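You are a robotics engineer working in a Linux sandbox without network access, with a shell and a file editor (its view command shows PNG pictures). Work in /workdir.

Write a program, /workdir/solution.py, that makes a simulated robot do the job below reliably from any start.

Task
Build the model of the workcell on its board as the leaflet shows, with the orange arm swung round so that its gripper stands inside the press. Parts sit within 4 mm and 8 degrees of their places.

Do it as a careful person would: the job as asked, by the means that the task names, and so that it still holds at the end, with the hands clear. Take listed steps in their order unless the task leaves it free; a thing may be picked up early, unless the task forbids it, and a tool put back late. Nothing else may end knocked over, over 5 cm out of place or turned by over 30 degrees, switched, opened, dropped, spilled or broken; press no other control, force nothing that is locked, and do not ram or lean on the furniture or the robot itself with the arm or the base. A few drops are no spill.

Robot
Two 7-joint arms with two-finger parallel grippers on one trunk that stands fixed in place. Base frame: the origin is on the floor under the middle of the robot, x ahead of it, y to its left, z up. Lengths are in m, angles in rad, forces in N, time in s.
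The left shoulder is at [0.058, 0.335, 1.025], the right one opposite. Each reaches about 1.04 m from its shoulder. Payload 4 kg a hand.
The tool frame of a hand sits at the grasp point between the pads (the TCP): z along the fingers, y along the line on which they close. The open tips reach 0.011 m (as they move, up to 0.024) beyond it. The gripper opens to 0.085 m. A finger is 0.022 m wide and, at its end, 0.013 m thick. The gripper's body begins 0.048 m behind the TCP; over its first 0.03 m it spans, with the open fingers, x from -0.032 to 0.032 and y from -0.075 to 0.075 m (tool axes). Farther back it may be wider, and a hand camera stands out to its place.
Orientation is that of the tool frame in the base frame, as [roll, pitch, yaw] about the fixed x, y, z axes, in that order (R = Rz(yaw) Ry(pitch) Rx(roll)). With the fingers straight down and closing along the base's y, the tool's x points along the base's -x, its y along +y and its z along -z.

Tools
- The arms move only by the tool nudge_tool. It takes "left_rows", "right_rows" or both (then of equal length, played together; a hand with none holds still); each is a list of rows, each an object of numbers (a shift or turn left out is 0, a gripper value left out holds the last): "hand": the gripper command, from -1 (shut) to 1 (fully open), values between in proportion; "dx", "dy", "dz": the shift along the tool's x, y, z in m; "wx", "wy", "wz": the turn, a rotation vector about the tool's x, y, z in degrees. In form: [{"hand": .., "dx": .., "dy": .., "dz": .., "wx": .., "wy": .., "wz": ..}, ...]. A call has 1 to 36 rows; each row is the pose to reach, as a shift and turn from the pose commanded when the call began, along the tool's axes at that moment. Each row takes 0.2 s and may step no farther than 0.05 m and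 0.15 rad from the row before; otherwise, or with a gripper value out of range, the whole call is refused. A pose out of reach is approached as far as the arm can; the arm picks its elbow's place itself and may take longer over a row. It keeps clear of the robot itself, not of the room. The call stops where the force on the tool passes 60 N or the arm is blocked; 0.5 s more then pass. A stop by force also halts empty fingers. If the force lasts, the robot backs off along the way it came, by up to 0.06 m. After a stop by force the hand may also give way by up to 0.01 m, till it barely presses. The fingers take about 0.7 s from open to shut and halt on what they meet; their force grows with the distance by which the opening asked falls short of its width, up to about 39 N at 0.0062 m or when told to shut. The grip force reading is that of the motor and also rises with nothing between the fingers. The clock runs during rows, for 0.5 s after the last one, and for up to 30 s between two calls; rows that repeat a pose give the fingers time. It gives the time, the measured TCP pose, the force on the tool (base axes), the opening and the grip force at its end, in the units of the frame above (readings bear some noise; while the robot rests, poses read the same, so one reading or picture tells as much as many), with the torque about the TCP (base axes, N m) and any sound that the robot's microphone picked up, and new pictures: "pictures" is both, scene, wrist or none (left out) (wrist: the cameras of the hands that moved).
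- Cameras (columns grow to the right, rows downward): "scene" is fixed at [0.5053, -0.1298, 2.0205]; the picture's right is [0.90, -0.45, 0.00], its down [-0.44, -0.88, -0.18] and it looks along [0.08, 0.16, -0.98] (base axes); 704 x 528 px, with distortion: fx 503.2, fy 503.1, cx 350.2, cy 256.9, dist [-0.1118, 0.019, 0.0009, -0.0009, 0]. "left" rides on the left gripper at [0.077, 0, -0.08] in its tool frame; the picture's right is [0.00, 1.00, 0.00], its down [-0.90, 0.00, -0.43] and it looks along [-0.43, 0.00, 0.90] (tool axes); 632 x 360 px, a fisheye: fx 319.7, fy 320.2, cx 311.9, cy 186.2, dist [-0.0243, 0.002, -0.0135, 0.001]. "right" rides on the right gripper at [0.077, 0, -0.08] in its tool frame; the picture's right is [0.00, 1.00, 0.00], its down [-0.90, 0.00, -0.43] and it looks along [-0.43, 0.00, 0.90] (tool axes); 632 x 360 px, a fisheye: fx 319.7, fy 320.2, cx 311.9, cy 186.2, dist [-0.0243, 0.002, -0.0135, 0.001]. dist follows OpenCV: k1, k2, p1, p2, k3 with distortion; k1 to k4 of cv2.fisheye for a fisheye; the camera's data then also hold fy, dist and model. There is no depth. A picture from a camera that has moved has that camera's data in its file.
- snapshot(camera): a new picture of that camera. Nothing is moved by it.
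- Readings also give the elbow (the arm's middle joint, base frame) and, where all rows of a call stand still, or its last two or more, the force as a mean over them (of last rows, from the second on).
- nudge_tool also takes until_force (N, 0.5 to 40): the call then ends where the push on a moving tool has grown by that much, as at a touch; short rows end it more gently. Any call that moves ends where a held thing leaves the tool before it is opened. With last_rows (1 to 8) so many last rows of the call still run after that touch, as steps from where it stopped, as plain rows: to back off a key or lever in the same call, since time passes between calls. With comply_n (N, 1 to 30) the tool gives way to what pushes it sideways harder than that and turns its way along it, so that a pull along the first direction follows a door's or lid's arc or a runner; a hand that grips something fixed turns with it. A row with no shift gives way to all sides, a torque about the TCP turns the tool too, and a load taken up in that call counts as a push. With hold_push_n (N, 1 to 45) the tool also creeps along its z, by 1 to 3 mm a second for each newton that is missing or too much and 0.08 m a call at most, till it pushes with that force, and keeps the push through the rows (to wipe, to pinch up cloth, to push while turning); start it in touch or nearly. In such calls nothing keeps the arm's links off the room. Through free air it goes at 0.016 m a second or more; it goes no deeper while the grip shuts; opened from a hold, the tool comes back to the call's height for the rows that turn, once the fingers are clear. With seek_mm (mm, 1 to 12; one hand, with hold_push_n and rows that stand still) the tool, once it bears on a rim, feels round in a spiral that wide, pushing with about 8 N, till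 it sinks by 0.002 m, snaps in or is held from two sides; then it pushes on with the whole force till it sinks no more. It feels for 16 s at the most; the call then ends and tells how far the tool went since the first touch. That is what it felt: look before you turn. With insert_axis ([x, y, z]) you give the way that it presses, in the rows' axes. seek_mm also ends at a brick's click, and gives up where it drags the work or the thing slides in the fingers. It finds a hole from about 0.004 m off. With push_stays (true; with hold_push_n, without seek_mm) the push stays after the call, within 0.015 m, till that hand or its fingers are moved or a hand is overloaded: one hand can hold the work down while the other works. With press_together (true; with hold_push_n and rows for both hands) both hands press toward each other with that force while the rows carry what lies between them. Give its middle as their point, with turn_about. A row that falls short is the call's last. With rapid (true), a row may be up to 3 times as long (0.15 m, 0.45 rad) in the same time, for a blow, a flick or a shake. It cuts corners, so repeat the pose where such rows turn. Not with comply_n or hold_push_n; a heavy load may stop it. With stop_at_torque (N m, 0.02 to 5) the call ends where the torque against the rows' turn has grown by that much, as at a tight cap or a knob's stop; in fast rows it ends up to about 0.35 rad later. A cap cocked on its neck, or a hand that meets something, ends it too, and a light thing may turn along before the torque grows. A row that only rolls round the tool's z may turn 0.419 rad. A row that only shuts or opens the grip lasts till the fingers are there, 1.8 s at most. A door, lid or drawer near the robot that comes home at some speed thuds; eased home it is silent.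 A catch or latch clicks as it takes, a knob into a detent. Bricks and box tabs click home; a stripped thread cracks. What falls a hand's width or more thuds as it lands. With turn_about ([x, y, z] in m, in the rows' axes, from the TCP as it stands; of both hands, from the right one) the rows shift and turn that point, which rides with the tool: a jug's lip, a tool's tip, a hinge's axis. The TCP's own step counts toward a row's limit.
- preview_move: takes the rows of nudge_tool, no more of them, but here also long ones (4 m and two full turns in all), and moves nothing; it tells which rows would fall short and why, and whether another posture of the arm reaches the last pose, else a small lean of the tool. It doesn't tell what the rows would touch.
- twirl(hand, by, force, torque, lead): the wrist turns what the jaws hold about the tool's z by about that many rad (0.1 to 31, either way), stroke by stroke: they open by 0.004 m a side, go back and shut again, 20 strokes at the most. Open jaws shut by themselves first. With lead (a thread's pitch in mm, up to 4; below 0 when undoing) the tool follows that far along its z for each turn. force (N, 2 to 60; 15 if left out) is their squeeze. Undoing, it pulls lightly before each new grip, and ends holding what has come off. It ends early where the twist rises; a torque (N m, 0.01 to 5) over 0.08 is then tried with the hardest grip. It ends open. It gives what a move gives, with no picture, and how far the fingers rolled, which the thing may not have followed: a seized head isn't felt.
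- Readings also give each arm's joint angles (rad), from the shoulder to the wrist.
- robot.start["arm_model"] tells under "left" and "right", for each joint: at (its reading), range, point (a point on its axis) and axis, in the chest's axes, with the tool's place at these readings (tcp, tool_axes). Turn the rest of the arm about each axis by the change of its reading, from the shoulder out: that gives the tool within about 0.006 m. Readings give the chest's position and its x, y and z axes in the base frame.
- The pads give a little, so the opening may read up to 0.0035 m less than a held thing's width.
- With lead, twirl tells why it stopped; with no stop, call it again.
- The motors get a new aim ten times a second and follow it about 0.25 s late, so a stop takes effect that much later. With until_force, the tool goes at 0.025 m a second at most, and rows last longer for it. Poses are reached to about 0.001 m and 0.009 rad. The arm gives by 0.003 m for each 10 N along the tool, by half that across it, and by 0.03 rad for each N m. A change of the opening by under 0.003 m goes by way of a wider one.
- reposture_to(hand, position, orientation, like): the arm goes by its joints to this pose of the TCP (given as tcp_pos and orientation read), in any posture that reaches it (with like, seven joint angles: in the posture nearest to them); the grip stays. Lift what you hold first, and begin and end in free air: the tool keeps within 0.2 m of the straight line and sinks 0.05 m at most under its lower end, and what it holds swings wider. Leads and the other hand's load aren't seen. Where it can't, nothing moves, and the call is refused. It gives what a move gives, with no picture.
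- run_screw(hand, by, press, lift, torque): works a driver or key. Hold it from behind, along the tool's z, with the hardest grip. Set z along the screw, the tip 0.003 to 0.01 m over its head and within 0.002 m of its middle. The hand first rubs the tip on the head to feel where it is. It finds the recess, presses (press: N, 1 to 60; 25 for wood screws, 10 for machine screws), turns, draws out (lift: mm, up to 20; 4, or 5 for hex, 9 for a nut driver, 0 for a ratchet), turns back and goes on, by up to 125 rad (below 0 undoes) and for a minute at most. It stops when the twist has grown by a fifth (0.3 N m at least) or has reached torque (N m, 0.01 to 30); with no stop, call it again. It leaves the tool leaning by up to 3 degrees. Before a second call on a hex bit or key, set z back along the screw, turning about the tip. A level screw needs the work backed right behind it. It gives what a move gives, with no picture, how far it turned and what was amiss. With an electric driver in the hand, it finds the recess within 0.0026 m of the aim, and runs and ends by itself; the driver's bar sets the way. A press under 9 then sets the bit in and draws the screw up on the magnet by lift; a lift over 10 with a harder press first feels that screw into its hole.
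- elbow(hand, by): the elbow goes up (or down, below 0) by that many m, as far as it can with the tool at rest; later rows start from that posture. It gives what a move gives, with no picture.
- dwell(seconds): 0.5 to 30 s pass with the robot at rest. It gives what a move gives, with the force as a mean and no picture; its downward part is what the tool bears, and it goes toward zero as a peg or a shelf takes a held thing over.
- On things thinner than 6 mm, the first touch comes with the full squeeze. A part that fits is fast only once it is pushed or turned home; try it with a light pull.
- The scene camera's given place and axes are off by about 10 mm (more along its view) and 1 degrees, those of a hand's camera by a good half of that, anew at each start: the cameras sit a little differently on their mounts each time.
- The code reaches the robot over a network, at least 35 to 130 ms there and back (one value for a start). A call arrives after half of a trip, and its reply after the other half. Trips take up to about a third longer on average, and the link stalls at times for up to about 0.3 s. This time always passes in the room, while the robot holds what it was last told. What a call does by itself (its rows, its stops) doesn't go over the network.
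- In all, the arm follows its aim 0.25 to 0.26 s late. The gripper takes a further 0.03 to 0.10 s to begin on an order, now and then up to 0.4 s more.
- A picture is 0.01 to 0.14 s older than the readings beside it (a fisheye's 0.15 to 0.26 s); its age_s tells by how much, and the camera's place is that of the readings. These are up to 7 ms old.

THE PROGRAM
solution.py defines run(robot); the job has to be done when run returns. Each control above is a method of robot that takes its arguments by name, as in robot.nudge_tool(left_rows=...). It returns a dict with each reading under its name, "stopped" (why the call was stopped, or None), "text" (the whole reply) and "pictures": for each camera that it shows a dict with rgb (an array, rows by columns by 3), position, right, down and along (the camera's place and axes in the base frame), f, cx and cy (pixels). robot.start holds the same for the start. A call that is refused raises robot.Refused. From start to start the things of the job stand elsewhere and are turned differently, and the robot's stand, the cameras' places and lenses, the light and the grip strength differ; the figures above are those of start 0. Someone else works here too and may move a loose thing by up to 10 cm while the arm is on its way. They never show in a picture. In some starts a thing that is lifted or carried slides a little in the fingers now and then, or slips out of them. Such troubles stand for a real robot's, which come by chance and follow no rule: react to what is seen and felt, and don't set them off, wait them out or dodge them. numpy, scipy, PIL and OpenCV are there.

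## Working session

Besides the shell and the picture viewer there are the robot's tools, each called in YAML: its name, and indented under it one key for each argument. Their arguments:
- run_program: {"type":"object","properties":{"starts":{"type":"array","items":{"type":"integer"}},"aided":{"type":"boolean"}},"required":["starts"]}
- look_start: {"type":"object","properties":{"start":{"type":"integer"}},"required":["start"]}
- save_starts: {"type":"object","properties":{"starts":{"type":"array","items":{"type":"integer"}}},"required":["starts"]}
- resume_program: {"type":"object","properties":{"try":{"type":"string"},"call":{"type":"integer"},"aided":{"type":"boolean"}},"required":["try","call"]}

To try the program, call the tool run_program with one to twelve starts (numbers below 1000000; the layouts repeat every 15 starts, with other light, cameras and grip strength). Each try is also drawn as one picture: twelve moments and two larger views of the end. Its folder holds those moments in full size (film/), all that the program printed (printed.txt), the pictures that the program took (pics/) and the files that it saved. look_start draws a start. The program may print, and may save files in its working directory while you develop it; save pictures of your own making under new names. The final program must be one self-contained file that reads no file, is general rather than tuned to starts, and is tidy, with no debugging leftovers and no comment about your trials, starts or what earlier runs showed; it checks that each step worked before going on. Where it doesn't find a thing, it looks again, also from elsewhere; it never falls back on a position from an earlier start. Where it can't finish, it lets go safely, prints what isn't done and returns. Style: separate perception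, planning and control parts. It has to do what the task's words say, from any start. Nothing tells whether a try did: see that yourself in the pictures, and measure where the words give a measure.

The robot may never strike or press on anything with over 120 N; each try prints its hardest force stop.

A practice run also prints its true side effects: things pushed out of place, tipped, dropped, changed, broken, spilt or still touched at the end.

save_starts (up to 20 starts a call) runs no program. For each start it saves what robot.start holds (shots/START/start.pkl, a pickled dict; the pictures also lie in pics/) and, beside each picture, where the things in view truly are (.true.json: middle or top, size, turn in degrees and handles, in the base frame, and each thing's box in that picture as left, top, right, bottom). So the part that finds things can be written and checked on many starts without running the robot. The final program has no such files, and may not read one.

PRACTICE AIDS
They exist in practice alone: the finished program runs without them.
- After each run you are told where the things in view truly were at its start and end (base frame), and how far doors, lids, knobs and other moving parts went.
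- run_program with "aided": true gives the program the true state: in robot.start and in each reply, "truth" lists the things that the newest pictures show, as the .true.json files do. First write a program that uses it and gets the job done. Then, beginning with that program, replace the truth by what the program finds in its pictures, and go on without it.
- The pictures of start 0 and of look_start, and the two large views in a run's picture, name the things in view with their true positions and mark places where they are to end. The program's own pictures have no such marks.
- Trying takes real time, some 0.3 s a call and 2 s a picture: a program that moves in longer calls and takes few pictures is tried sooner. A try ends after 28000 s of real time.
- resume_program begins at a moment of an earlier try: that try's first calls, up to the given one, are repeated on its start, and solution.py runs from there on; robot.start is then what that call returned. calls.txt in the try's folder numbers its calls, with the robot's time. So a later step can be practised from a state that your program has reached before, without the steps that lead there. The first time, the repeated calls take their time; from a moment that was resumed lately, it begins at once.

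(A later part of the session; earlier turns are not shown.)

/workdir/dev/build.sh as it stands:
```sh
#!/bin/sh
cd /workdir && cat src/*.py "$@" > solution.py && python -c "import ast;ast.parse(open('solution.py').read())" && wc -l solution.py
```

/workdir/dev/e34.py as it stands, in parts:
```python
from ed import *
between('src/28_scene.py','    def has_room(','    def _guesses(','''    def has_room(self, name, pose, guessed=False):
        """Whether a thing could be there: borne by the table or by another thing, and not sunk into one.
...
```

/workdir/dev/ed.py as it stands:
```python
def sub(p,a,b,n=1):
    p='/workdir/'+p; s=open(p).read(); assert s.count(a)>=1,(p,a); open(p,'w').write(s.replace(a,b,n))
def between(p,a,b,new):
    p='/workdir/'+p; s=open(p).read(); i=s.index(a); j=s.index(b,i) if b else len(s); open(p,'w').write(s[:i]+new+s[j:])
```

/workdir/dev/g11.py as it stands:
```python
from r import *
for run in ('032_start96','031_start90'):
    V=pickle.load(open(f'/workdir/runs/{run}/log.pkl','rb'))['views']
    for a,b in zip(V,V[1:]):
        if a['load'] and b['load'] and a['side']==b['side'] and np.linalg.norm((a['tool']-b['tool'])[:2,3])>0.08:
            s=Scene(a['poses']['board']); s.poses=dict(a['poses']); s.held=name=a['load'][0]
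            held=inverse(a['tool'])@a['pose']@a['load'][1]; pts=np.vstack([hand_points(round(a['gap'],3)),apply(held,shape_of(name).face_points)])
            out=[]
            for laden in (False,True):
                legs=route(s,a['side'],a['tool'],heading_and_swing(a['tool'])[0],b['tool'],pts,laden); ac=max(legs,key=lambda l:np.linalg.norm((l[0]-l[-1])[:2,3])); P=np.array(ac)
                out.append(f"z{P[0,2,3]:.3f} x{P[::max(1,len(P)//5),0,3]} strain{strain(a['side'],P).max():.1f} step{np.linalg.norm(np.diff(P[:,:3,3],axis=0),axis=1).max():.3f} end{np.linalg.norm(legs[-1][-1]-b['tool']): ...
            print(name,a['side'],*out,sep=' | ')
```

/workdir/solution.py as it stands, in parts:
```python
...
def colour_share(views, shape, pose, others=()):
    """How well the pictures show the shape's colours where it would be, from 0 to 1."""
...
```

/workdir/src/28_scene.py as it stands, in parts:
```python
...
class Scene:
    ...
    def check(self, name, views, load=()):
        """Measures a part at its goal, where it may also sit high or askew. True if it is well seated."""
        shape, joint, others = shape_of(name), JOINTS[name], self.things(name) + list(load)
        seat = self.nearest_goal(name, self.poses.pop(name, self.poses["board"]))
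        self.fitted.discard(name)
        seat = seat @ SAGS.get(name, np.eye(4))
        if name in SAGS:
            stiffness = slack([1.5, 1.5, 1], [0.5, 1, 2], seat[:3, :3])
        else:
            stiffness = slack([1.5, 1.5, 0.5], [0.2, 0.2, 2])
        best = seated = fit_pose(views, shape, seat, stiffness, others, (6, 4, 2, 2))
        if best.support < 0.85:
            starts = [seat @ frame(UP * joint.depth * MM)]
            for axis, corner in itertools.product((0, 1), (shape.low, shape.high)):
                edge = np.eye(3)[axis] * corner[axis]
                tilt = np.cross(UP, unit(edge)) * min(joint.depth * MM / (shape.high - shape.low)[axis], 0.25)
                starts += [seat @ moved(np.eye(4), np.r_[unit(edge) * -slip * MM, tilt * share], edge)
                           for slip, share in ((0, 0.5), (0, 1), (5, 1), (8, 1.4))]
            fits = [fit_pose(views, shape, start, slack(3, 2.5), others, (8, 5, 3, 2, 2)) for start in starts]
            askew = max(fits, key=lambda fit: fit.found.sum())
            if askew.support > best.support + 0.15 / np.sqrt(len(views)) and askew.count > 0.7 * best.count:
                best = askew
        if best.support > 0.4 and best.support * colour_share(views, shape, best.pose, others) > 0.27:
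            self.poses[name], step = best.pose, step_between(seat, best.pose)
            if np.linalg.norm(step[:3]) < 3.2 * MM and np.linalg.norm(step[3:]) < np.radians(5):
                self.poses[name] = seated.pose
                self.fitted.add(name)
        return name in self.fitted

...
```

```bash
cd /workdir/dev && cat > e36.py <<'EOF'
from ed import *
sub('src/28_scene.py','''        if best.support > 0.4 and best.support * colour_share(views, shape, best.pose, others) > 0.27:''','''        least = 0.5 if name == "pedestal" else 0.4  # The pedestal's empty pocket has its outline and its colour.
        if best.support > least and best.support * colour_share(views, shape, best.pose, others) > 0.27:''')
EOF
python e36.py; sed -i "s/if a\['load'\] and b\['load'\] and a/if not a['load'] and b['load'] and a/; s/s.held=name=a\['load'\]\[0\]/s.held=name=b['load'][0]; s.poses.pop(name,None)/; s/@a\['load'\]\[1\]/@b['load'][1]/; s/('032_start96','031_start90')/('032_start92','031_start86')/" g11.py && python g11.py; cd .. && dev/build.sh && awk 'length>120' solution.py; diff runs/033_start101/solution.py solution.py; md5sum solution.py
```

```text
conveyor | right | z0.887 x[0.67 0.67 0.68 0.68 0.68 0.68] strain0.1 step0.015 end0e+00 | z0.887 x[0.67 0.69 0.69 0.69 0.69 0.69] strain0.1 step0.021 end0e+00
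press | left | z0.854 x[0.73 0.71 0.69 0.67 0.65] strain0.0 step0.015 end0e+00 | z0.854 x[0.73 0.71 0.69 0.69 0.68] strain0.0 step0.023 end0e+00
vat | left | z0.856 x[0.75 0.75 0.75 0.75 0.75 0.75] strain0.1 step0.015 end0e+00 | z0.856 x[0.75 0.75 0.75 0.75 0.75 0.75] strain0.1 step0.015 end0e+00
right fence | left | z0.917 x[0.81 0.8  0.79 0.77 0.76] strain0.9 step0.015 end0e+00 | z0.917 x[0.81 0.8  0.79 0.77 0.76] strain0.9 step0.015 end0e+00
left fence | left | z0.963 x[0.83 0.82 0.81 0.79 0.78 0.76] straininf step0.015 end0e+00 | z0.963 x[0.83 0.82 0.81 0.79 0.78 0.76] straininf step0.015 end0e+00
pedestal | left | z0.854 x[0.6  0.61 0.62 0.62 0.63 0.64] strain0.5 step0.014 end0e+00 | z0.854 x[0.6  0.62 0.65 0.67 0.69 0.68] strain0.5 step0.025 end0e+00
arm | right | z0.889 x[0.61 0.61 0.62 0.63 0.63 0.64] strain0.1 step0.014 end0e+00 | z0.889 x[0.61 0.69 0.69 0.69 0.69 0.66] strain0.1 step0.026 end0e+00
forearm | right | z0.889 x[0.69 0.68 0.67 0.66 0.65 0.65] strain0.7 step0.014 end0e+00 | z0.889 x[0.69 0.69 0.69 0.69 0.67 0.65] strain0.7 step0.017 end0e+00
gripper | right | z0.921 x[0.75 0.73 0.71 0.68 0.66] strain0.8 step0.014 end0e+00 | z0.921 x[0.75 0.73 0.71 0.69 0.67] strain0.8 step0.017 end0e+00
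crown | left | z0.912 x[0.63 0.63 0.63 0.63 0.64 0.64] strain0.0 step0.013 end0e+00 | z0.912 x[0.63 0.69 0.69 0.69 0.69 0.66] strain0.0 step0.024 end0e+00
cabinet | left | z0.936 x[0.57 0.58 0.6  0.61 0.63 0.64] strain0.0 step0.011 end0e+00 | z0.936 x[0.57 0.61 0.66 0.69 0.69 0.64] strain0.0 step0.018 end0e+00
conveyor | right | z0.913 x[0.75 0.74 0.73 0.71 0.7  0.69] strain0.4 step0.014 end0e+00 | z0.913 x[0.75 0.74 0.73 0.71 0.7  0.69] strain0.4 step0.014 end0e+00
press | left | z0.930 x[0.76 0.74 0.73 0.71 0.69 0.67 0.65] strain1.0 step0.015 end0e+00 | z0.930 x[0.76 0.74 0.73 0.71 0.69 0.69 0.66] strain1.0 step0.021 end0e+00
vat | left | z0.877 x[0.72 0.73 0.73 0.74 0.74 0.75] strain0.2 step0.014 end0e+00 | z0.877 x[0.72 0.73 0.73 0.74 0.74 0.75] strain0.2 step0.014 end0e+00
right fence | right | z0.914 x[0.84 0.82 0.81 0.8  0.78 0.77 0.76] strain1.2 step0.015 end0e+00 | z0.914 x[0.84 0.82 0.81 0.8  0.78 0.77 0.76] strain1.2 step0.015 end0e+00
left fence | left | z0.966 x[0.87 0.85 0.83 0.81 0.79 0.77] strain1.4 step0.015 end0e+00 | z0.966 x[0.87 0.85 0.83 0.81 0.79 0.77] strain1.4 step0.015 end0e+00
pedestal | left | z0.854 x[0.57 0.58 0.59 0.61 0.62 0.63] strain0.0 step0.014 end0e+00 | z0.854 x[0.57 0.61 0.64 0.66 0.69 0.68] strain0.1 step0.025 end0e+00
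arm | right | z0.888 x[0.63 0.63 0.63 0.63 0.63 0.64] strain0.1 step0.015 end0e+00 | z0.888 x[0.63 0.69 0.69 0.69 0.68 0.65] strain0.1 step0.026 end0e+00
forearm | right | z0.890 x[0.68 0.67 0.67 0.66 0.65 0.64] strain0.6 step0.014 end0e+00 | z0.890 x[0.68 0.69 0.69 0.69 0.67 0.64] strain0.6 step0.016 end0e+00
gripper | right | z0.785 x[0.78 0.77 0.76 0.74 0.73 0.72 0.71 0.7  0.69] strain0.5 step0.013 end0e+00 | z0.785 x[0.78 0.77 0.76 0.74 0.73 0.72 0.71 0.7  0.69] strain0.5 step0.013 end0e+00
gripper | right | z0.921 x[0.69 0.68 0.67 0.66 0.65 0.65] strain1.0 step0.014 end0e+00 | z0.921 x[0.69 0.69 0.69 0.69 0.69 0.65] strain1.0 step0.017 end0e+00
crown | left | z0.912 x[0.63 0.63 0.63 0.63 0.63 0.64] strain0.0 step0.013 end0e+00 | z0.912 x[0.63 0.69 0.69 0.69 0.69 0.64] strain0.0 step0.023 end0e+00
cabinet | left | z0.936 x[0.64 0.64 0.64 0.64 0.64 0.64] strain0.0 step0.011 end0e+00 | z0.936 x[0.64 0.69 0.69 0.69 0.69 0.65] strain0.0 step0.020 end0e+00
2266 solution.py
970c970,971
<         if best.support > 0.4 and best.support * colour_share(views, shape, best.pose, others) > 0.27:
---
>         least = 0.5 if name == "pedestal" else 0.4  # The pedestal's empty pocket has its outline and its colour.
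>         if best.support > least and best.support * colour_share(views, shape, best.pose, others) > 0.27:
1095c1096
< UPPER_ARM, LOWER_ARM, HAND, REACH = 0.422, 0.3147, 0.3095, 0.731
---
> UPPER_ARM, LOWER_ARM, HAND, EASY_REACH, REACH = 0.422, 0.3147, 0.3095, 0.7, 0.731
1236c1237
<     return (excess(length, 0.70, REACH) + excess(angle(across, hinge), 70, 110) + excess(flex, 35, 12)
---
>     return (excess(length, EASY_REACH, REACH) + excess(angle(across, hinge), 70, 110) + excess(flex, 35, 12)
1329a1331,1340
> def inland(side, tools, depth):
>     """A line of tool poses, bowed away from the bench's front edge toward a depth, as far as is easy to reach."""
>     places, fingers = np.array(tools)[:, :3, 3], np.array(tools)[:, :3, 2]
>     wrists = places - HAND * fingers - SHOULDERS[side]
>     limits = [end[0] + 1.5 * np.abs(places[:, 1] - end[1]) for end in places[[0, -1]]]
>     limits.append(places[:, 0] - wrists[:, 0] + np.sqrt(np.maximum(EASY_REACH ** 2 - (wrists[:, 1:] ** 2).sum(1), 0)))
>     bows = np.minimum(np.min(limits, axis=0), depth) - places[:, 0]
>     return [shifted(tool, [max(bow, 0), 0, 0]) for tool, bow in zip(tools, bows)]
> 
> 
1337,1338c1348,1351
< def route(scene, side, start, heading, end, points):
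<     """Legs of tool poses that go up, across and down, as low as is clear for points that ride with the tool."""
---
> def route(scene, side, start, heading, end, points, laden=False):
>     """Legs of tool poses that go up, across and down, as low as is clear for points that ride with the tool.
> 
>     A laden hand keeps away from the bench's edge, so that what slips from it stays on the bench."""
1341a1355,1356
>     if laden:
>         across = inland(side, across, scene.poses["board"][0, 3])
1703c1718
<     def travel(self, scene, end, points, pace=0.04, gap=None):
---
>     def travel(self, scene, end, points, gap=None, laden=False):
1707,1708c1722,1723
<             for leg in route(scene, self.side, self.tool, self.heading, end, points):
<                 if not self.move(leg[1:], pace, gap):
---
>             for leg in route(scene, self.side, self.tool, self.heading, end, points, laden):
>                 if not self.move(leg[1:], 0.025 if laden else 0.04, gap):
1740c1755
<     ATTEMPTS, CLEAR = 20, 0.6
---
>     ATTEMPTS, SEARCHES, CLEAR = 20, 3, 0.6
1745c1760
<         self.last_seen, self.full_searches = {}, collections.Counter()
---
>         self.last_seen, self.full_searches, self.vain_searches = {}, collections.Counter(), collections.Counter()
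1893a1909
>             self.vain_searches[name] += 1
1988c2004
<         self._use(arm.side).travel(self.scene, within_reach(arm.side, pose @ inverse(held)), points, 0.025)
---
>         self._use(arm.side).travel(self.scene, within_reach(arm.side, pose @ inverse(held)), points, laden=True)
2224a2241,2242
>             if lost := [other for other in JOINTS if self.vain_searches[other] >= self.SEARCHES]:
>                 raise Trouble(f"the {lost[0]} does not show anywhere on the bench")
041dfbbef805435f810b8fcb4c863f23  solution.py
```

run_program:
  starts: [105,106,107,108,109,110]

```text
start 105: the program ran to its end; ended at 849 s after 432 calls; force stops 0; side effects: none; picture: runs/034_start105/film.png
truly, at the start (base frame, m): model press middle [0.74, 0.423, 0.8], turned -82.0 degrees; model press crown middle [0.608, 0.517, 0.75], turned -55.0 degrees; model cabinet middle [0.59, 0.399, 0.76], turned -61.0 degrees; model vat middle [0.739, 0.533, 0.789], turned -76.0 degrees; model conveyor middle [0.635, -0.348, 0.767], turned -105.0 degrees; model fence middle [0.853, 0.43, 0.79], turned -97.0 degrees; model fence middle [0.835, -0.199, 0.79], turned -78.0 degrees; model pedestal middle [0.586, -0.149, 0.761], turned -88.0 degrees; orange model arm middle [0.62, -0.217, 0.777], turned -68.0 degrees; orange model forearm middle [0.689, -0.219, 0.748], turned -74.0 degrees; model gripper middle [0.767, -0.226, 0.746], turned -79.0 degrees; layout board middle [0.685, 0.11, 0.747], turned -90.0 degrees
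truly, at the end (base frame, m): model press middle [0.64, 0.237, 0.806], turned -90.0 degrees; model press crown middle [0.64, 0.237, 0.868], turned -90.0 degrees; model cabinet middle [0.64, 0.237, 0.891], turned -90.0 degrees; model vat middle [0.748, 0.238, 0.795], turned -90.0 degrees; model conveyor middle [0.686, -0.048, 0.773], turned -90.0 degrees; model fence middle [0.781, 0.145, 0.796], turned -90.0 degrees; model fence middle [0.78, 0.04, 0.796], turned -90.0 degrees; model pedestal middle [0.64, 0.074, 0.767], turned -90.0 degrees; orange model arm middle [0.64, 0.078, 0.806], turned -89.0 degrees; orange model forearm middle [0.64, 0.13, 0.832], turned -89.0 degrees; model gripper middle [0.639, 0.218, 0.828], turned -89.0 degrees
crown: stopped in row 6 (left hand): the held thing left the tool; the commanded pose is now the measured one
The model is built.

start 106: the program ran to its end; ended at 691 s after 371 calls; force stops 0; side effects: none; picture: runs/034_start106/film.png
truly, at the start (base frame, m): model press middle [0.731, 0.397, 0.8], turned -99.0 degrees; model press crown middle [0.609, 0.51, 0.75], turned -75.0 degrees; model cabinet middle [0.588, 0.359, 0.76], turned -107.0 degrees; model vat middle [0.709, 0.533, 0.789], turned -89.0 degrees; model conveyor middle [0.768, -0.349, 0.767], turned -111.0 degrees; model fence middle [0.872, 0.428, 0.79], turned -93.0 degrees; model fence middle [0.899, -0.124, 0.79], turned -75.0 degrees; model pedestal middle [0.582, -0.146, 0.761], turned -75.0 degrees; orange model arm middle [0.621, -0.244, 0.777], turned -70.0 degrees; orange model forearm middle [0.702, -0.182, 0.748], turned -72.0 degrees; model gripper middle [0.777, -0.209, 0.746], turned -72.0 degrees
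truly, at the end (base frame, m): model press middle [0.64, 0.238, 0.806], turned -90.0 degrees; model press crown middle [0.64, 0.238, 0.868], turned -90.0 degrees; model cabinet middle [0.641, 0.238, 0.891], turned -90.0 degrees; model vat middle [0.748, 0.238, 0.795], turned -90.0 degrees; model conveyor middle [0.685, -0.048, 0.773], turned -90.0 degrees; model fence middle [0.78, 0.144, 0.796], turned -90.0 degrees; model fence middle [0.78, 0.04, 0.796], turned -90.0 degrees; model pedestal middle [0.64, 0.075, 0.767], turned -90.0 degrees; orange model arm middle [0.64, 0.078, 0.806], turned -90.0 degrees; orange model forearm middle [0.641, 0.13, 0.832], turned -90.0 degrees; model gripper middle [0.641, 0.218, 0.828], turned -90.0 degrees
The model is built.

start 107: the program ran to its end; ended at 1163 s after 592 calls; force stops 0; side effects: none; picture: runs/034_start107/film.png
truly, at the start (base frame, m): model press middle [0.731, 0.418, 0.8], turned -93.0 degrees; model press crown middle [0.628, 0.517, 0.75], turned -82.0 degrees; model cabinet middle [0.57, 0.387, 0.76], turned -105.0 degrees; model vat middle [0.75, 0.532, 0.789], turned -104.0 degrees; model conveyor middle [0.669, -0.353, 0.767], turned -98.0 degrees; model fence middle [0.843, 0.444, 0.79], turned -103.0 degrees; model fence middle [0.813, -0.158, 0.79], turned -90.0 degrees; model pedestal middle [0.605, -0.161, 0.761], turned -55.0 degrees; orange model arm middle [0.606, -0.25, 0.777], turned -88.0 degrees; orange model forearm middle [0.692, -0.178, 0.748], turned -96.0 degrees; model gripper middle [0.755, -0.186, 0.746], turned -92.0 degrees; layout board middle [0.685, 0.11, 0.747], turned -90.0 degrees
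truly, at the end (base frame, m): model press middle [0.64, 0.238, 0.806], turned -90.0 degrees; model press crown middle [0.64, 0.238, 0.868], turned -90.0 degrees; model cabinet middle [0.639, 0.238, 0.891], turned -90.0 degrees; model vat middle [0.747, 0.238, 0.795], turned -90.0 degrees; model conveyor middle [0.685, -0.048, 0.773], turned -90.0 degrees; model fence middle [0.78, 0.145, 0.796], turned -90.0 degrees; model fence middle [0.78, 0.04, 0.796], turned -90.0 degrees; model pedestal middle [0.64, 0.075, 0.767], turned -91.0 degrees; orange model arm middle [0.64, 0.078, 0.806], turned -89.0 degrees; orange model forearm middle [0.64, 0.13, 0.832], turned -89.0 degrees; model gripper middle [0.639, 0.218, 0.828], turned -90.0 degrees
pedestal: stopped in row 4 (left hand): the held thing left the tool; the commanded pose is now the measured one
pedestal: it does not show in its place
arm: stopped in row 1 (right hand): the held thing left the tool; the commanded pose is now the measured one
crown: stopped in row 7 (left hand): the held thing left the tool; the commanded pose is now the measured one
The model is built.

start 108: the program ran to its end; ended at 1069 s after 525 calls; force stops 0; side effects: none; picture: runs/034_start108/film.png
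truly, at the start (base frame, m): model press middle [0.727, 0.389, 0.8], turned -117.0 degrees; model press crown middle [0.624, 0.531, 0.75], turned -120.0 degrees; model cabinet middle [0.637, 0.391, 0.76], turned -88.0 degrees; model vat middle [0.764, 0.493, 0.789], turned -128.0 degrees; model conveyor middle [0.65, -0.347, 0.767], turned -73.0 degrees; model fence middle [0.836, 0.434, 0.79], turned -77.0 degrees; model fence middle [0.853, -0.117, 0.79], turned -97.0 degrees; model pedestal middle [0.612, -0.158, 0.761], turned -100.0 degrees; orange model arm middle [0.624, -0.224, 0.777], turned -80.0 degrees; orange model forearm middle [0.702, -0.191, 0.748], turned -98.0 degrees; model gripper middle [0.766, -0.224, 0.746], turned -82.0 degrees; layout board middle [0.685, 0.11, 0.747], turned -90.0 degrees
truly, at the end (base frame, m): model press middle [0.641, 0.238, 0.806], turned -90.0 degrees; model press crown middle [0.641, 0.238, 0.868], turned -90.0 degrees; model cabinet middle [0.641, 0.238, 0.891], turned -89.0 degrees; model vat middle [0.747, 0.238, 0.795], turned -90.0 degrees; model conveyor middle [0.686, -0.049, 0.773], turned -90.0 degrees; model fence middle [0.78, 0.144, 0.796], turned -90.0 degrees; model fence middle [0.78, 0.04, 0.796], turned -90.0 degrees; model pedestal middle [0.64, 0.075, 0.767], turned -90.0 degrees; orange model arm middle [0.64, 0.078, 0.806], turned -90.0 degrees; orange model forearm middle [0.64, 0.13, 0.832], turned -90.0 degrees; model gripper middle [0.641, 0.218, 0.828], turned -90.0 degrees
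pedestal: it does not show where it was
cabinet: stopped in row 7 (left hand): the held thing left the tool; the commanded pose is now the measured one
cabinet: stopped in row 15 (left hand): the held thing left the tool; the commanded pose is now the measured one
The model is built.

start 109: the program ran to its end; ended at 857 s after 454 calls; force stops 0; side effects: none; picture: runs/034_start109/film.png
truly, at the start (base frame, m): model press middle [0.695, 0.365, 0.8], turned -102.0 degrees; model press crown middle [0.705, 0.452, 0.75], turned -100.0 degrees; model cabinet middle [0.609, 0.404, 0.76], turned -87.0 degrees; model vat middle [0.705, 0.539, 0.789], turned -100.0 degrees; model conveyor middle [0.776, -0.33, 0.767], turned -70.0 degrees; model fence middle [0.844, 0.449, 0.79], turned -120.0 degrees; model fence middle [0.837, -0.172, 0.79], turned -88.0 degrees; model pedestal middle [0.558, -0.147, 0.761], turned -97.0 degrees; orange model arm middle [0.583, -0.224, 0.777], turned -76.0 degrees; orange model forearm middle [0.687, -0.171, 0.748], turned -82.0 degrees; model gripper middle [0.751, -0.207, 0.746], turned -93.0 degrees
truly, at the end (base frame, m): model press middle [0.64, 0.238, 0.806], turned -91.0 degrees; model press crown middle [0.64, 0.238, 0.868], turned -91.0 degrees; model cabinet middle [0.64, 0.238, 0.891], turned -90.0 degrees; model vat middle [0.747, 0.238, 0.795], turned -90.0 degrees; model conveyor middle [0.685, -0.049, 0.773], turned -90.0 degrees; model fence middle [0.78, 0.145, 0.796], turned -90.0 degrees; model fence middle [0.78, 0.039, 0.796], turned -90.0 degrees; model pedestal middle [0.64, 0.074, 0.767], turned -90.0 degrees; orange model arm middle [0.64, 0.078, 0.806], turned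 -90.0 degrees; orange model forearm middle [0.64, 0.13, 0.832], turned -90.0 degrees; model gripper middle [0.64, 0.218, 0.828], turned -91.0 degrees
pedestal: it does not show in its place
cabinet: stopped in row 7 (left hand): the held thing left the tool; the commanded pose is now the measured one
The model is built.

start 110: the program ran to its end; ended at 681 s after 358 calls; force stops 0; side effects: none; picture: runs/034_start110/film.png
truly, at the start (base frame, m): model press middle [0.736, 0.357, 0.8], turned -97.0 degrees; model press crown middle [0.618, 0.523, 0.75], turned -72.0 degrees; model cabinet middle [0.609, 0.382, 0.76], turned -97.0 degrees; model vat middle [0.751, 0.459, 0.789], turned -86.0 degrees; model conveyor middle [0.654, -0.339, 0.767], turned -64.0 degrees; model fence middle [0.844, 0.285, 0.79], turned -117.0 degrees; model fence middle [0.835, -0.152, 0.79], turned -115.0 degrees; model pedestal middle [0.573, -0.146, 0.761], turned -82.0 degrees; orange model arm middle [0.603, -0.221, 0.777], turned -114.0 degrees; orange model forearm middle [0.678, -0.188, 0.748], turned -114.0 degrees; model gripper middle [0.754, -0.202, 0.746], turned -82.0 degrees; layout board middle [0.685, 0.11, 0.747], turned -90.0 degrees
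truly, at the end (base frame, m): model press middle [0.641, 0.238, 0.806], turned -90.0 degrees; model press crown middle [0.641, 0.238, 0.868], turned -90.0 degrees; model cabinet middle [0.641, 0.238, 0.891], turned -91.0 degrees; model vat middle [0.747, 0.238, 0.795], turned -89.0 degrees; model conveyor middle [0.685, -0.048, 0.773], turned -90.0 degrees; model fence middle [0.78, 0.145, 0.796], turned -90.0 degrees; model fence middle [0.78, 0.04, 0.796], turned -90.0 degrees; model pedestal middle [0.64, 0.074, 0.767], turned -90.0 degrees; orange model arm middle [0.64, 0.078, 0.806], turned -90.0 degrees; orange model forearm middle [0.64, 0.13, 0.832], turned -90.0 degrees; model gripper middle [0.641, 0.218, 0.828], turned -91.0 degrees
The model is built.
```

run_program:
  starts: [111,112,113,114]

```text
start 111: the program ran to its end; ended at 655 s after 386 calls; force stops 0; side effects: none; picture: runs/035_start111/film.png
truly, at the start (base frame, m): model press middle [0.743, 0.404, 0.8], turned -59.0 degrees; model press crown middle [0.608, 0.524, 0.75], turned -56.0 degrees; model cabinet middle [0.594, 0.363, 0.76], turned -89.0 degrees; model vat middle [0.725, 0.508, 0.789], turned -67.0 degrees; model conveyor middle [0.73, -0.337, 0.767], turned -69.0 degrees; model fence middle [0.859, 0.396, 0.79], turned -59.0 degrees; model fence middle [0.913, -0.094, 0.79], turned -105.0 degrees; model pedestal middle [0.597, -0.158, 0.761], turned -54.0 degrees; orange model arm middle [0.577, -0.256, 0.777], turned -108.0 degrees; orange model forearm middle [0.682, -0.208, 0.748], turned -64.0 degrees; model gripper middle [0.767, -0.179, 0.746], turned -70.0 degrees; layout board middle [0.685, 0.11, 0.747], turned -90.0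 degrees
truly, at the end (base frame, m): model press middle [0.641, 0.237, 0.806], turned -90.0 degrees; model press crown middle [0.641, 0.237, 0.868], turned -90.0 degrees; model cabinet middle [0.642, 0.238, 0.891], turned -90.0 degrees; model vat middle [0.748, 0.237, 0.795], turned -90.0 degrees; model conveyor middle [0.685, -0.049, 0.773], turned -90.0 degrees; model fence middle [0.78, 0.145, 0.796], turned -90.0 degrees; model fence middle [0.78, 0.04, 0.796], turned -90.0 degrees; model pedestal middle [0.64, 0.074, 0.767], turned -90.0 degrees; orange model arm middle [0.64, 0.078, 0.806], turned -90.0 degrees; orange model forearm middle [0.64, 0.13, 0.832], turned -90.0 degrees; model gripper middle [0.64, 0.218, 0.828], turned -90.0 degrees
The model is built.

start 112: the program ran to its end; ended at 682 s after 384 calls; force stops 0; side effects: none; picture: runs/035_start112/film.png
truly, at the start (base frame, m): model press middle [0.745, 0.378, 0.8], turned -121.0 degrees; model press crown middle [0.587, 0.517, 0.75], turned -82.0 degrees; model cabinet middle [0.6, 0.349, 0.76], turned -63.0 degrees; model vat middle [0.732, 0.477, 0.789], turned -103.0 degrees; model conveyor middle [0.659, -0.307, 0.767], turned -86.0 degrees; model fence middle [0.835, 0.415, 0.79], turned -61.0 degrees; model fence middle [0.849, -0.126, 0.79], turned -113.0 degrees; model pedestal middle [0.583, -0.165, 0.761], turned -101.0 degrees; orange model arm middle [0.609, -0.24, 0.777], turned -85.0 degrees; orange model forearm middle [0.673, -0.184, 0.748], turned -92.0 degrees; model gripper middle [0.738, -0.177, 0.746], turned -102.0 degrees
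truly, at the end (base frame, m): model press middle [0.64, 0.237, 0.806], turned -90.0 degrees; model press crown middle [0.64, 0.237, 0.868], turned -90.0 degrees; model cabinet middle [0.64, 0.237, 0.891], turned -90.0 degrees; model vat middle [0.747, 0.238, 0.795], turned -90.0 degrees; model conveyor middle [0.684, -0.048, 0.773], turned -90.0 degrees; model fence middle [0.779, 0.145, 0.796], turned -90.0 degrees; model fence middle [0.78, 0.039, 0.796], turned -90.0 degrees; model pedestal middle [0.64, 0.074, 0.767], turned -90.0 degrees; orange model arm middle [0.64, 0.077, 0.806], turned -90.0 degrees; orange model forearm middle [0.639, 0.13, 0.832], turned -90.0 degrees; model gripper middle [0.639, 0.217, 0.828], turned -90.0 degrees
The model is built.

start 113: the program ran to its end; ended at 651 s after 362 calls; force stops 0; side effects: none; picture: runs/035_start113/film.png
truly, at the start (base frame, m): model press middle [0.748, 0.384, 0.8], turned -57.0 degrees; model press crown middle [0.587, 0.464, 0.75], turned -92.0 degrees; model cabinet middle [0.576, 0.377, 0.76], turned -81.0 degrees; model vat middle [0.738, 0.531, 0.789], turned -98.0 degrees; model conveyor middle [0.644, -0.344, 0.767], turned -107.0 degrees; model fence middle [0.834, 0.269, 0.79], turned -102.0 degrees; model fence middle [0.83, -0.2, 0.79], turned -66.0 degrees; model pedestal middle [0.603, -0.157, 0.761], turned -99.0 degrees; orange model arm middle [0.619, -0.25, 0.777], turned -96.0 degrees; orange model forearm middle [0.695, -0.174, 0.748], turned -84.0 degrees; model gripper middle [0.749, -0.171, 0.746], turned -88.0 degrees; layout board middle [0.685, 0.11, 0.747], turned -90.0 degrees
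truly, at the end (base frame, m): model press middle [0.64, 0.238, 0.806], turned -91.0 degrees; model press crown middle [0.64, 0.238, 0.868], turned -91.0 degrees; model cabinet middle [0.641, 0.238, 0.891], turned -91.0 degrees; model vat middle [0.747, 0.238, 0.795], turned -89.0 degrees; model conveyor middle [0.685, -0.048, 0.773], turned -90.0 degrees; model fence middle [0.78, 0.145, 0.796], turned -90.0 degrees; model fence middle [0.78, 0.04, 0.796], turned -90.0 degrees; model pedestal middle [0.64, 0.074, 0.767], turned -90.0 degrees; orange model arm middle [0.64, 0.078, 0.806], turned -91.0 degrees; orange model forearm middle [0.64, 0.13, 0.832], turned -91.0 degrees; model gripper middle [0.641, 0.218, 0.828], turned -90.0 degrees
pedestal: not where it was: pedestal
The model is built.

start 114: the program ran to its end; ended at 707 s after 390 calls; force stops 0; side effects: none; picture: runs/035_start114/film.png
truly, at the start (base frame, m): model press middle [0.77, 0.399, 0.8], turned -75.0 degrees; model press crown middle [0.623, 0.486, 0.75], turned -86.0 degrees; model cabinet middle [0.624, 0.416, 0.76], turned -80.0 degrees; model vat middle [0.715, 0.527, 0.789], turned -93.0 degrees; model conveyor middle [0.644, -0.332, 0.767], turned -116.0 degrees; model fence middle [0.883, 0.276, 0.79], turned -93.0 degrees; model fence middle [0.969, -0.145, 0.79], turned -117.0 degrees; model pedestal middle [0.602, -0.154, 0.761], turned -85.0 degrees; orange model arm middle [0.565, -0.233, 0.777], turned -75.0 degrees; orange model forearm middle [0.677, -0.175, 0.748], turned -88.0 degrees; model gripper middle [0.754, -0.209, 0.746], turned -91.0 degrees; layout board middle [0.685, 0.11, 0.747], turned -90.0 degrees
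truly, at the end (base frame, m): model press middle [0.64, 0.238, 0.806], turned -90.0 degrees; model press crown middle [0.64, 0.238, 0.868], turned -90.0 degrees; model cabinet middle [0.64, 0.239, 0.891], turned -90.0 degrees; model vat middle [0.748, 0.238, 0.795], turned -90.0 degrees; model conveyor middle [0.685, -0.048, 0.773], turned -90.0 degrees; model fence middle [0.78, 0.145, 0.796], turned -90.0 degrees; model fence middle [0.78, 0.04, 0.796], turned -90.0 degrees; model pedestal middle [0.64, 0.074, 0.767], turned -90.0 degrees; orange model arm middle [0.64, 0.078, 0.806], turned -90.0 degrees; orange model forearm middle [0.64, 0.13, 0.832], turned -90.0 degrees; model gripper middle [0.64, 0.218, 0.828], turned -90.0 degrees
forearm: it does not show where it was
The model is built.
```

```bash
cd /workdir && md5sum solution.py && wc -l solution.py && python3 -m py_compile solution.py && echo compiled && grep -n -i -E "truth|open\(|pickle|imwrite|np\.load|\.save\(" solution.py | head; ls runs | tail -12; for d in $(ls -d runs/* | tail -10); do echo "== $d"; tail -n 6 $d/printed.txt; done
```

```text
041dfbbef805435f810b8fcb4c863f23  solution.py
2266 solution.py
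compiled
033_start98
033_start99
034_start105
034_start106
034_start107
034_start108
034_start109
034_start110
035_start111
035_start112
035_start113
035_start114
== runs/034_start105
crown: stopped in row 6 (left hand): the held thing left the tool; the commanded pose is now the measured one
The model is built.
== runs/034_start106
The model is built.
== runs/034_start107
pedestal: stopped in row 4 (left hand): the held thing left the tool; the commanded pose is now the measured one
pedestal: it does not show in its place
arm: stopped in row 1 (right hand): the held thing left the tool; the commanded pose is now the measured one
crown: stopped in row 7 (left hand): the held thing left the tool; the commanded pose is now the measured one
The model is built.
== runs/034_start108
pedestal: it does not show where it was
cabinet: stopped in row 7 (left hand): the held thing left the tool; the commanded pose is now the measured one
cabinet: stopped in row 15 (left hand): the held thing left the tool; the commanded pose is now the measured one
The model is built.
== runs/034_start109
pedestal: it does not show in its place
cabinet: stopped in row 7 (left hand): the held thing left the tool; the commanded pose is now the measured one
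The model is built.
== runs/034_start110
The model is built.
== runs/035_start111
The model is built.
== runs/035_start112
The model is built.
== runs/035_start113
pedestal: not where it was: pedestal
The model is built.
== runs/035_start114
forearm: it does not show where it was
The model is built.
```

View /workdir/runs/035_start114/film.png

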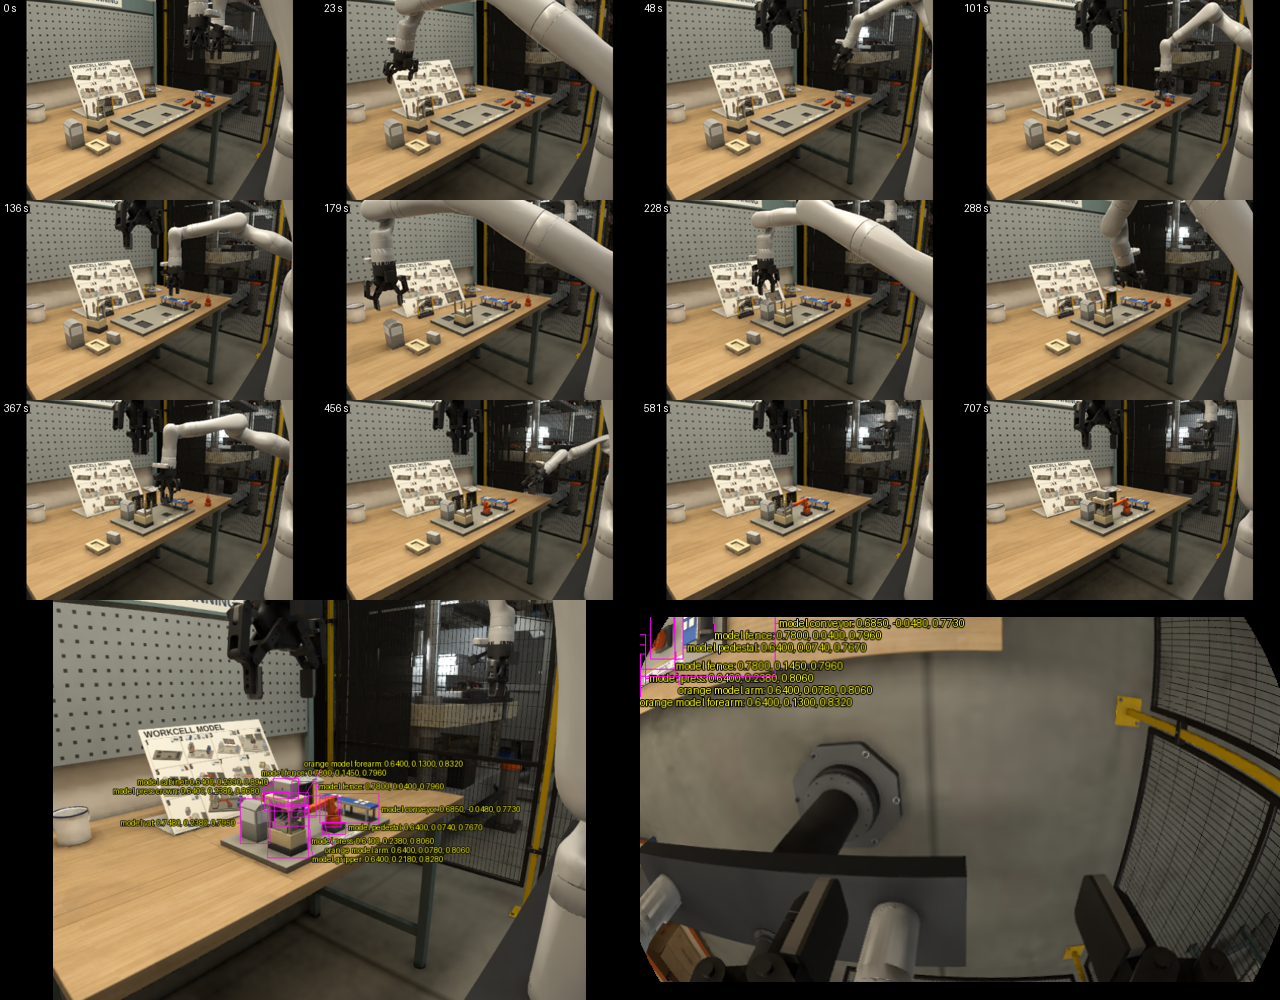

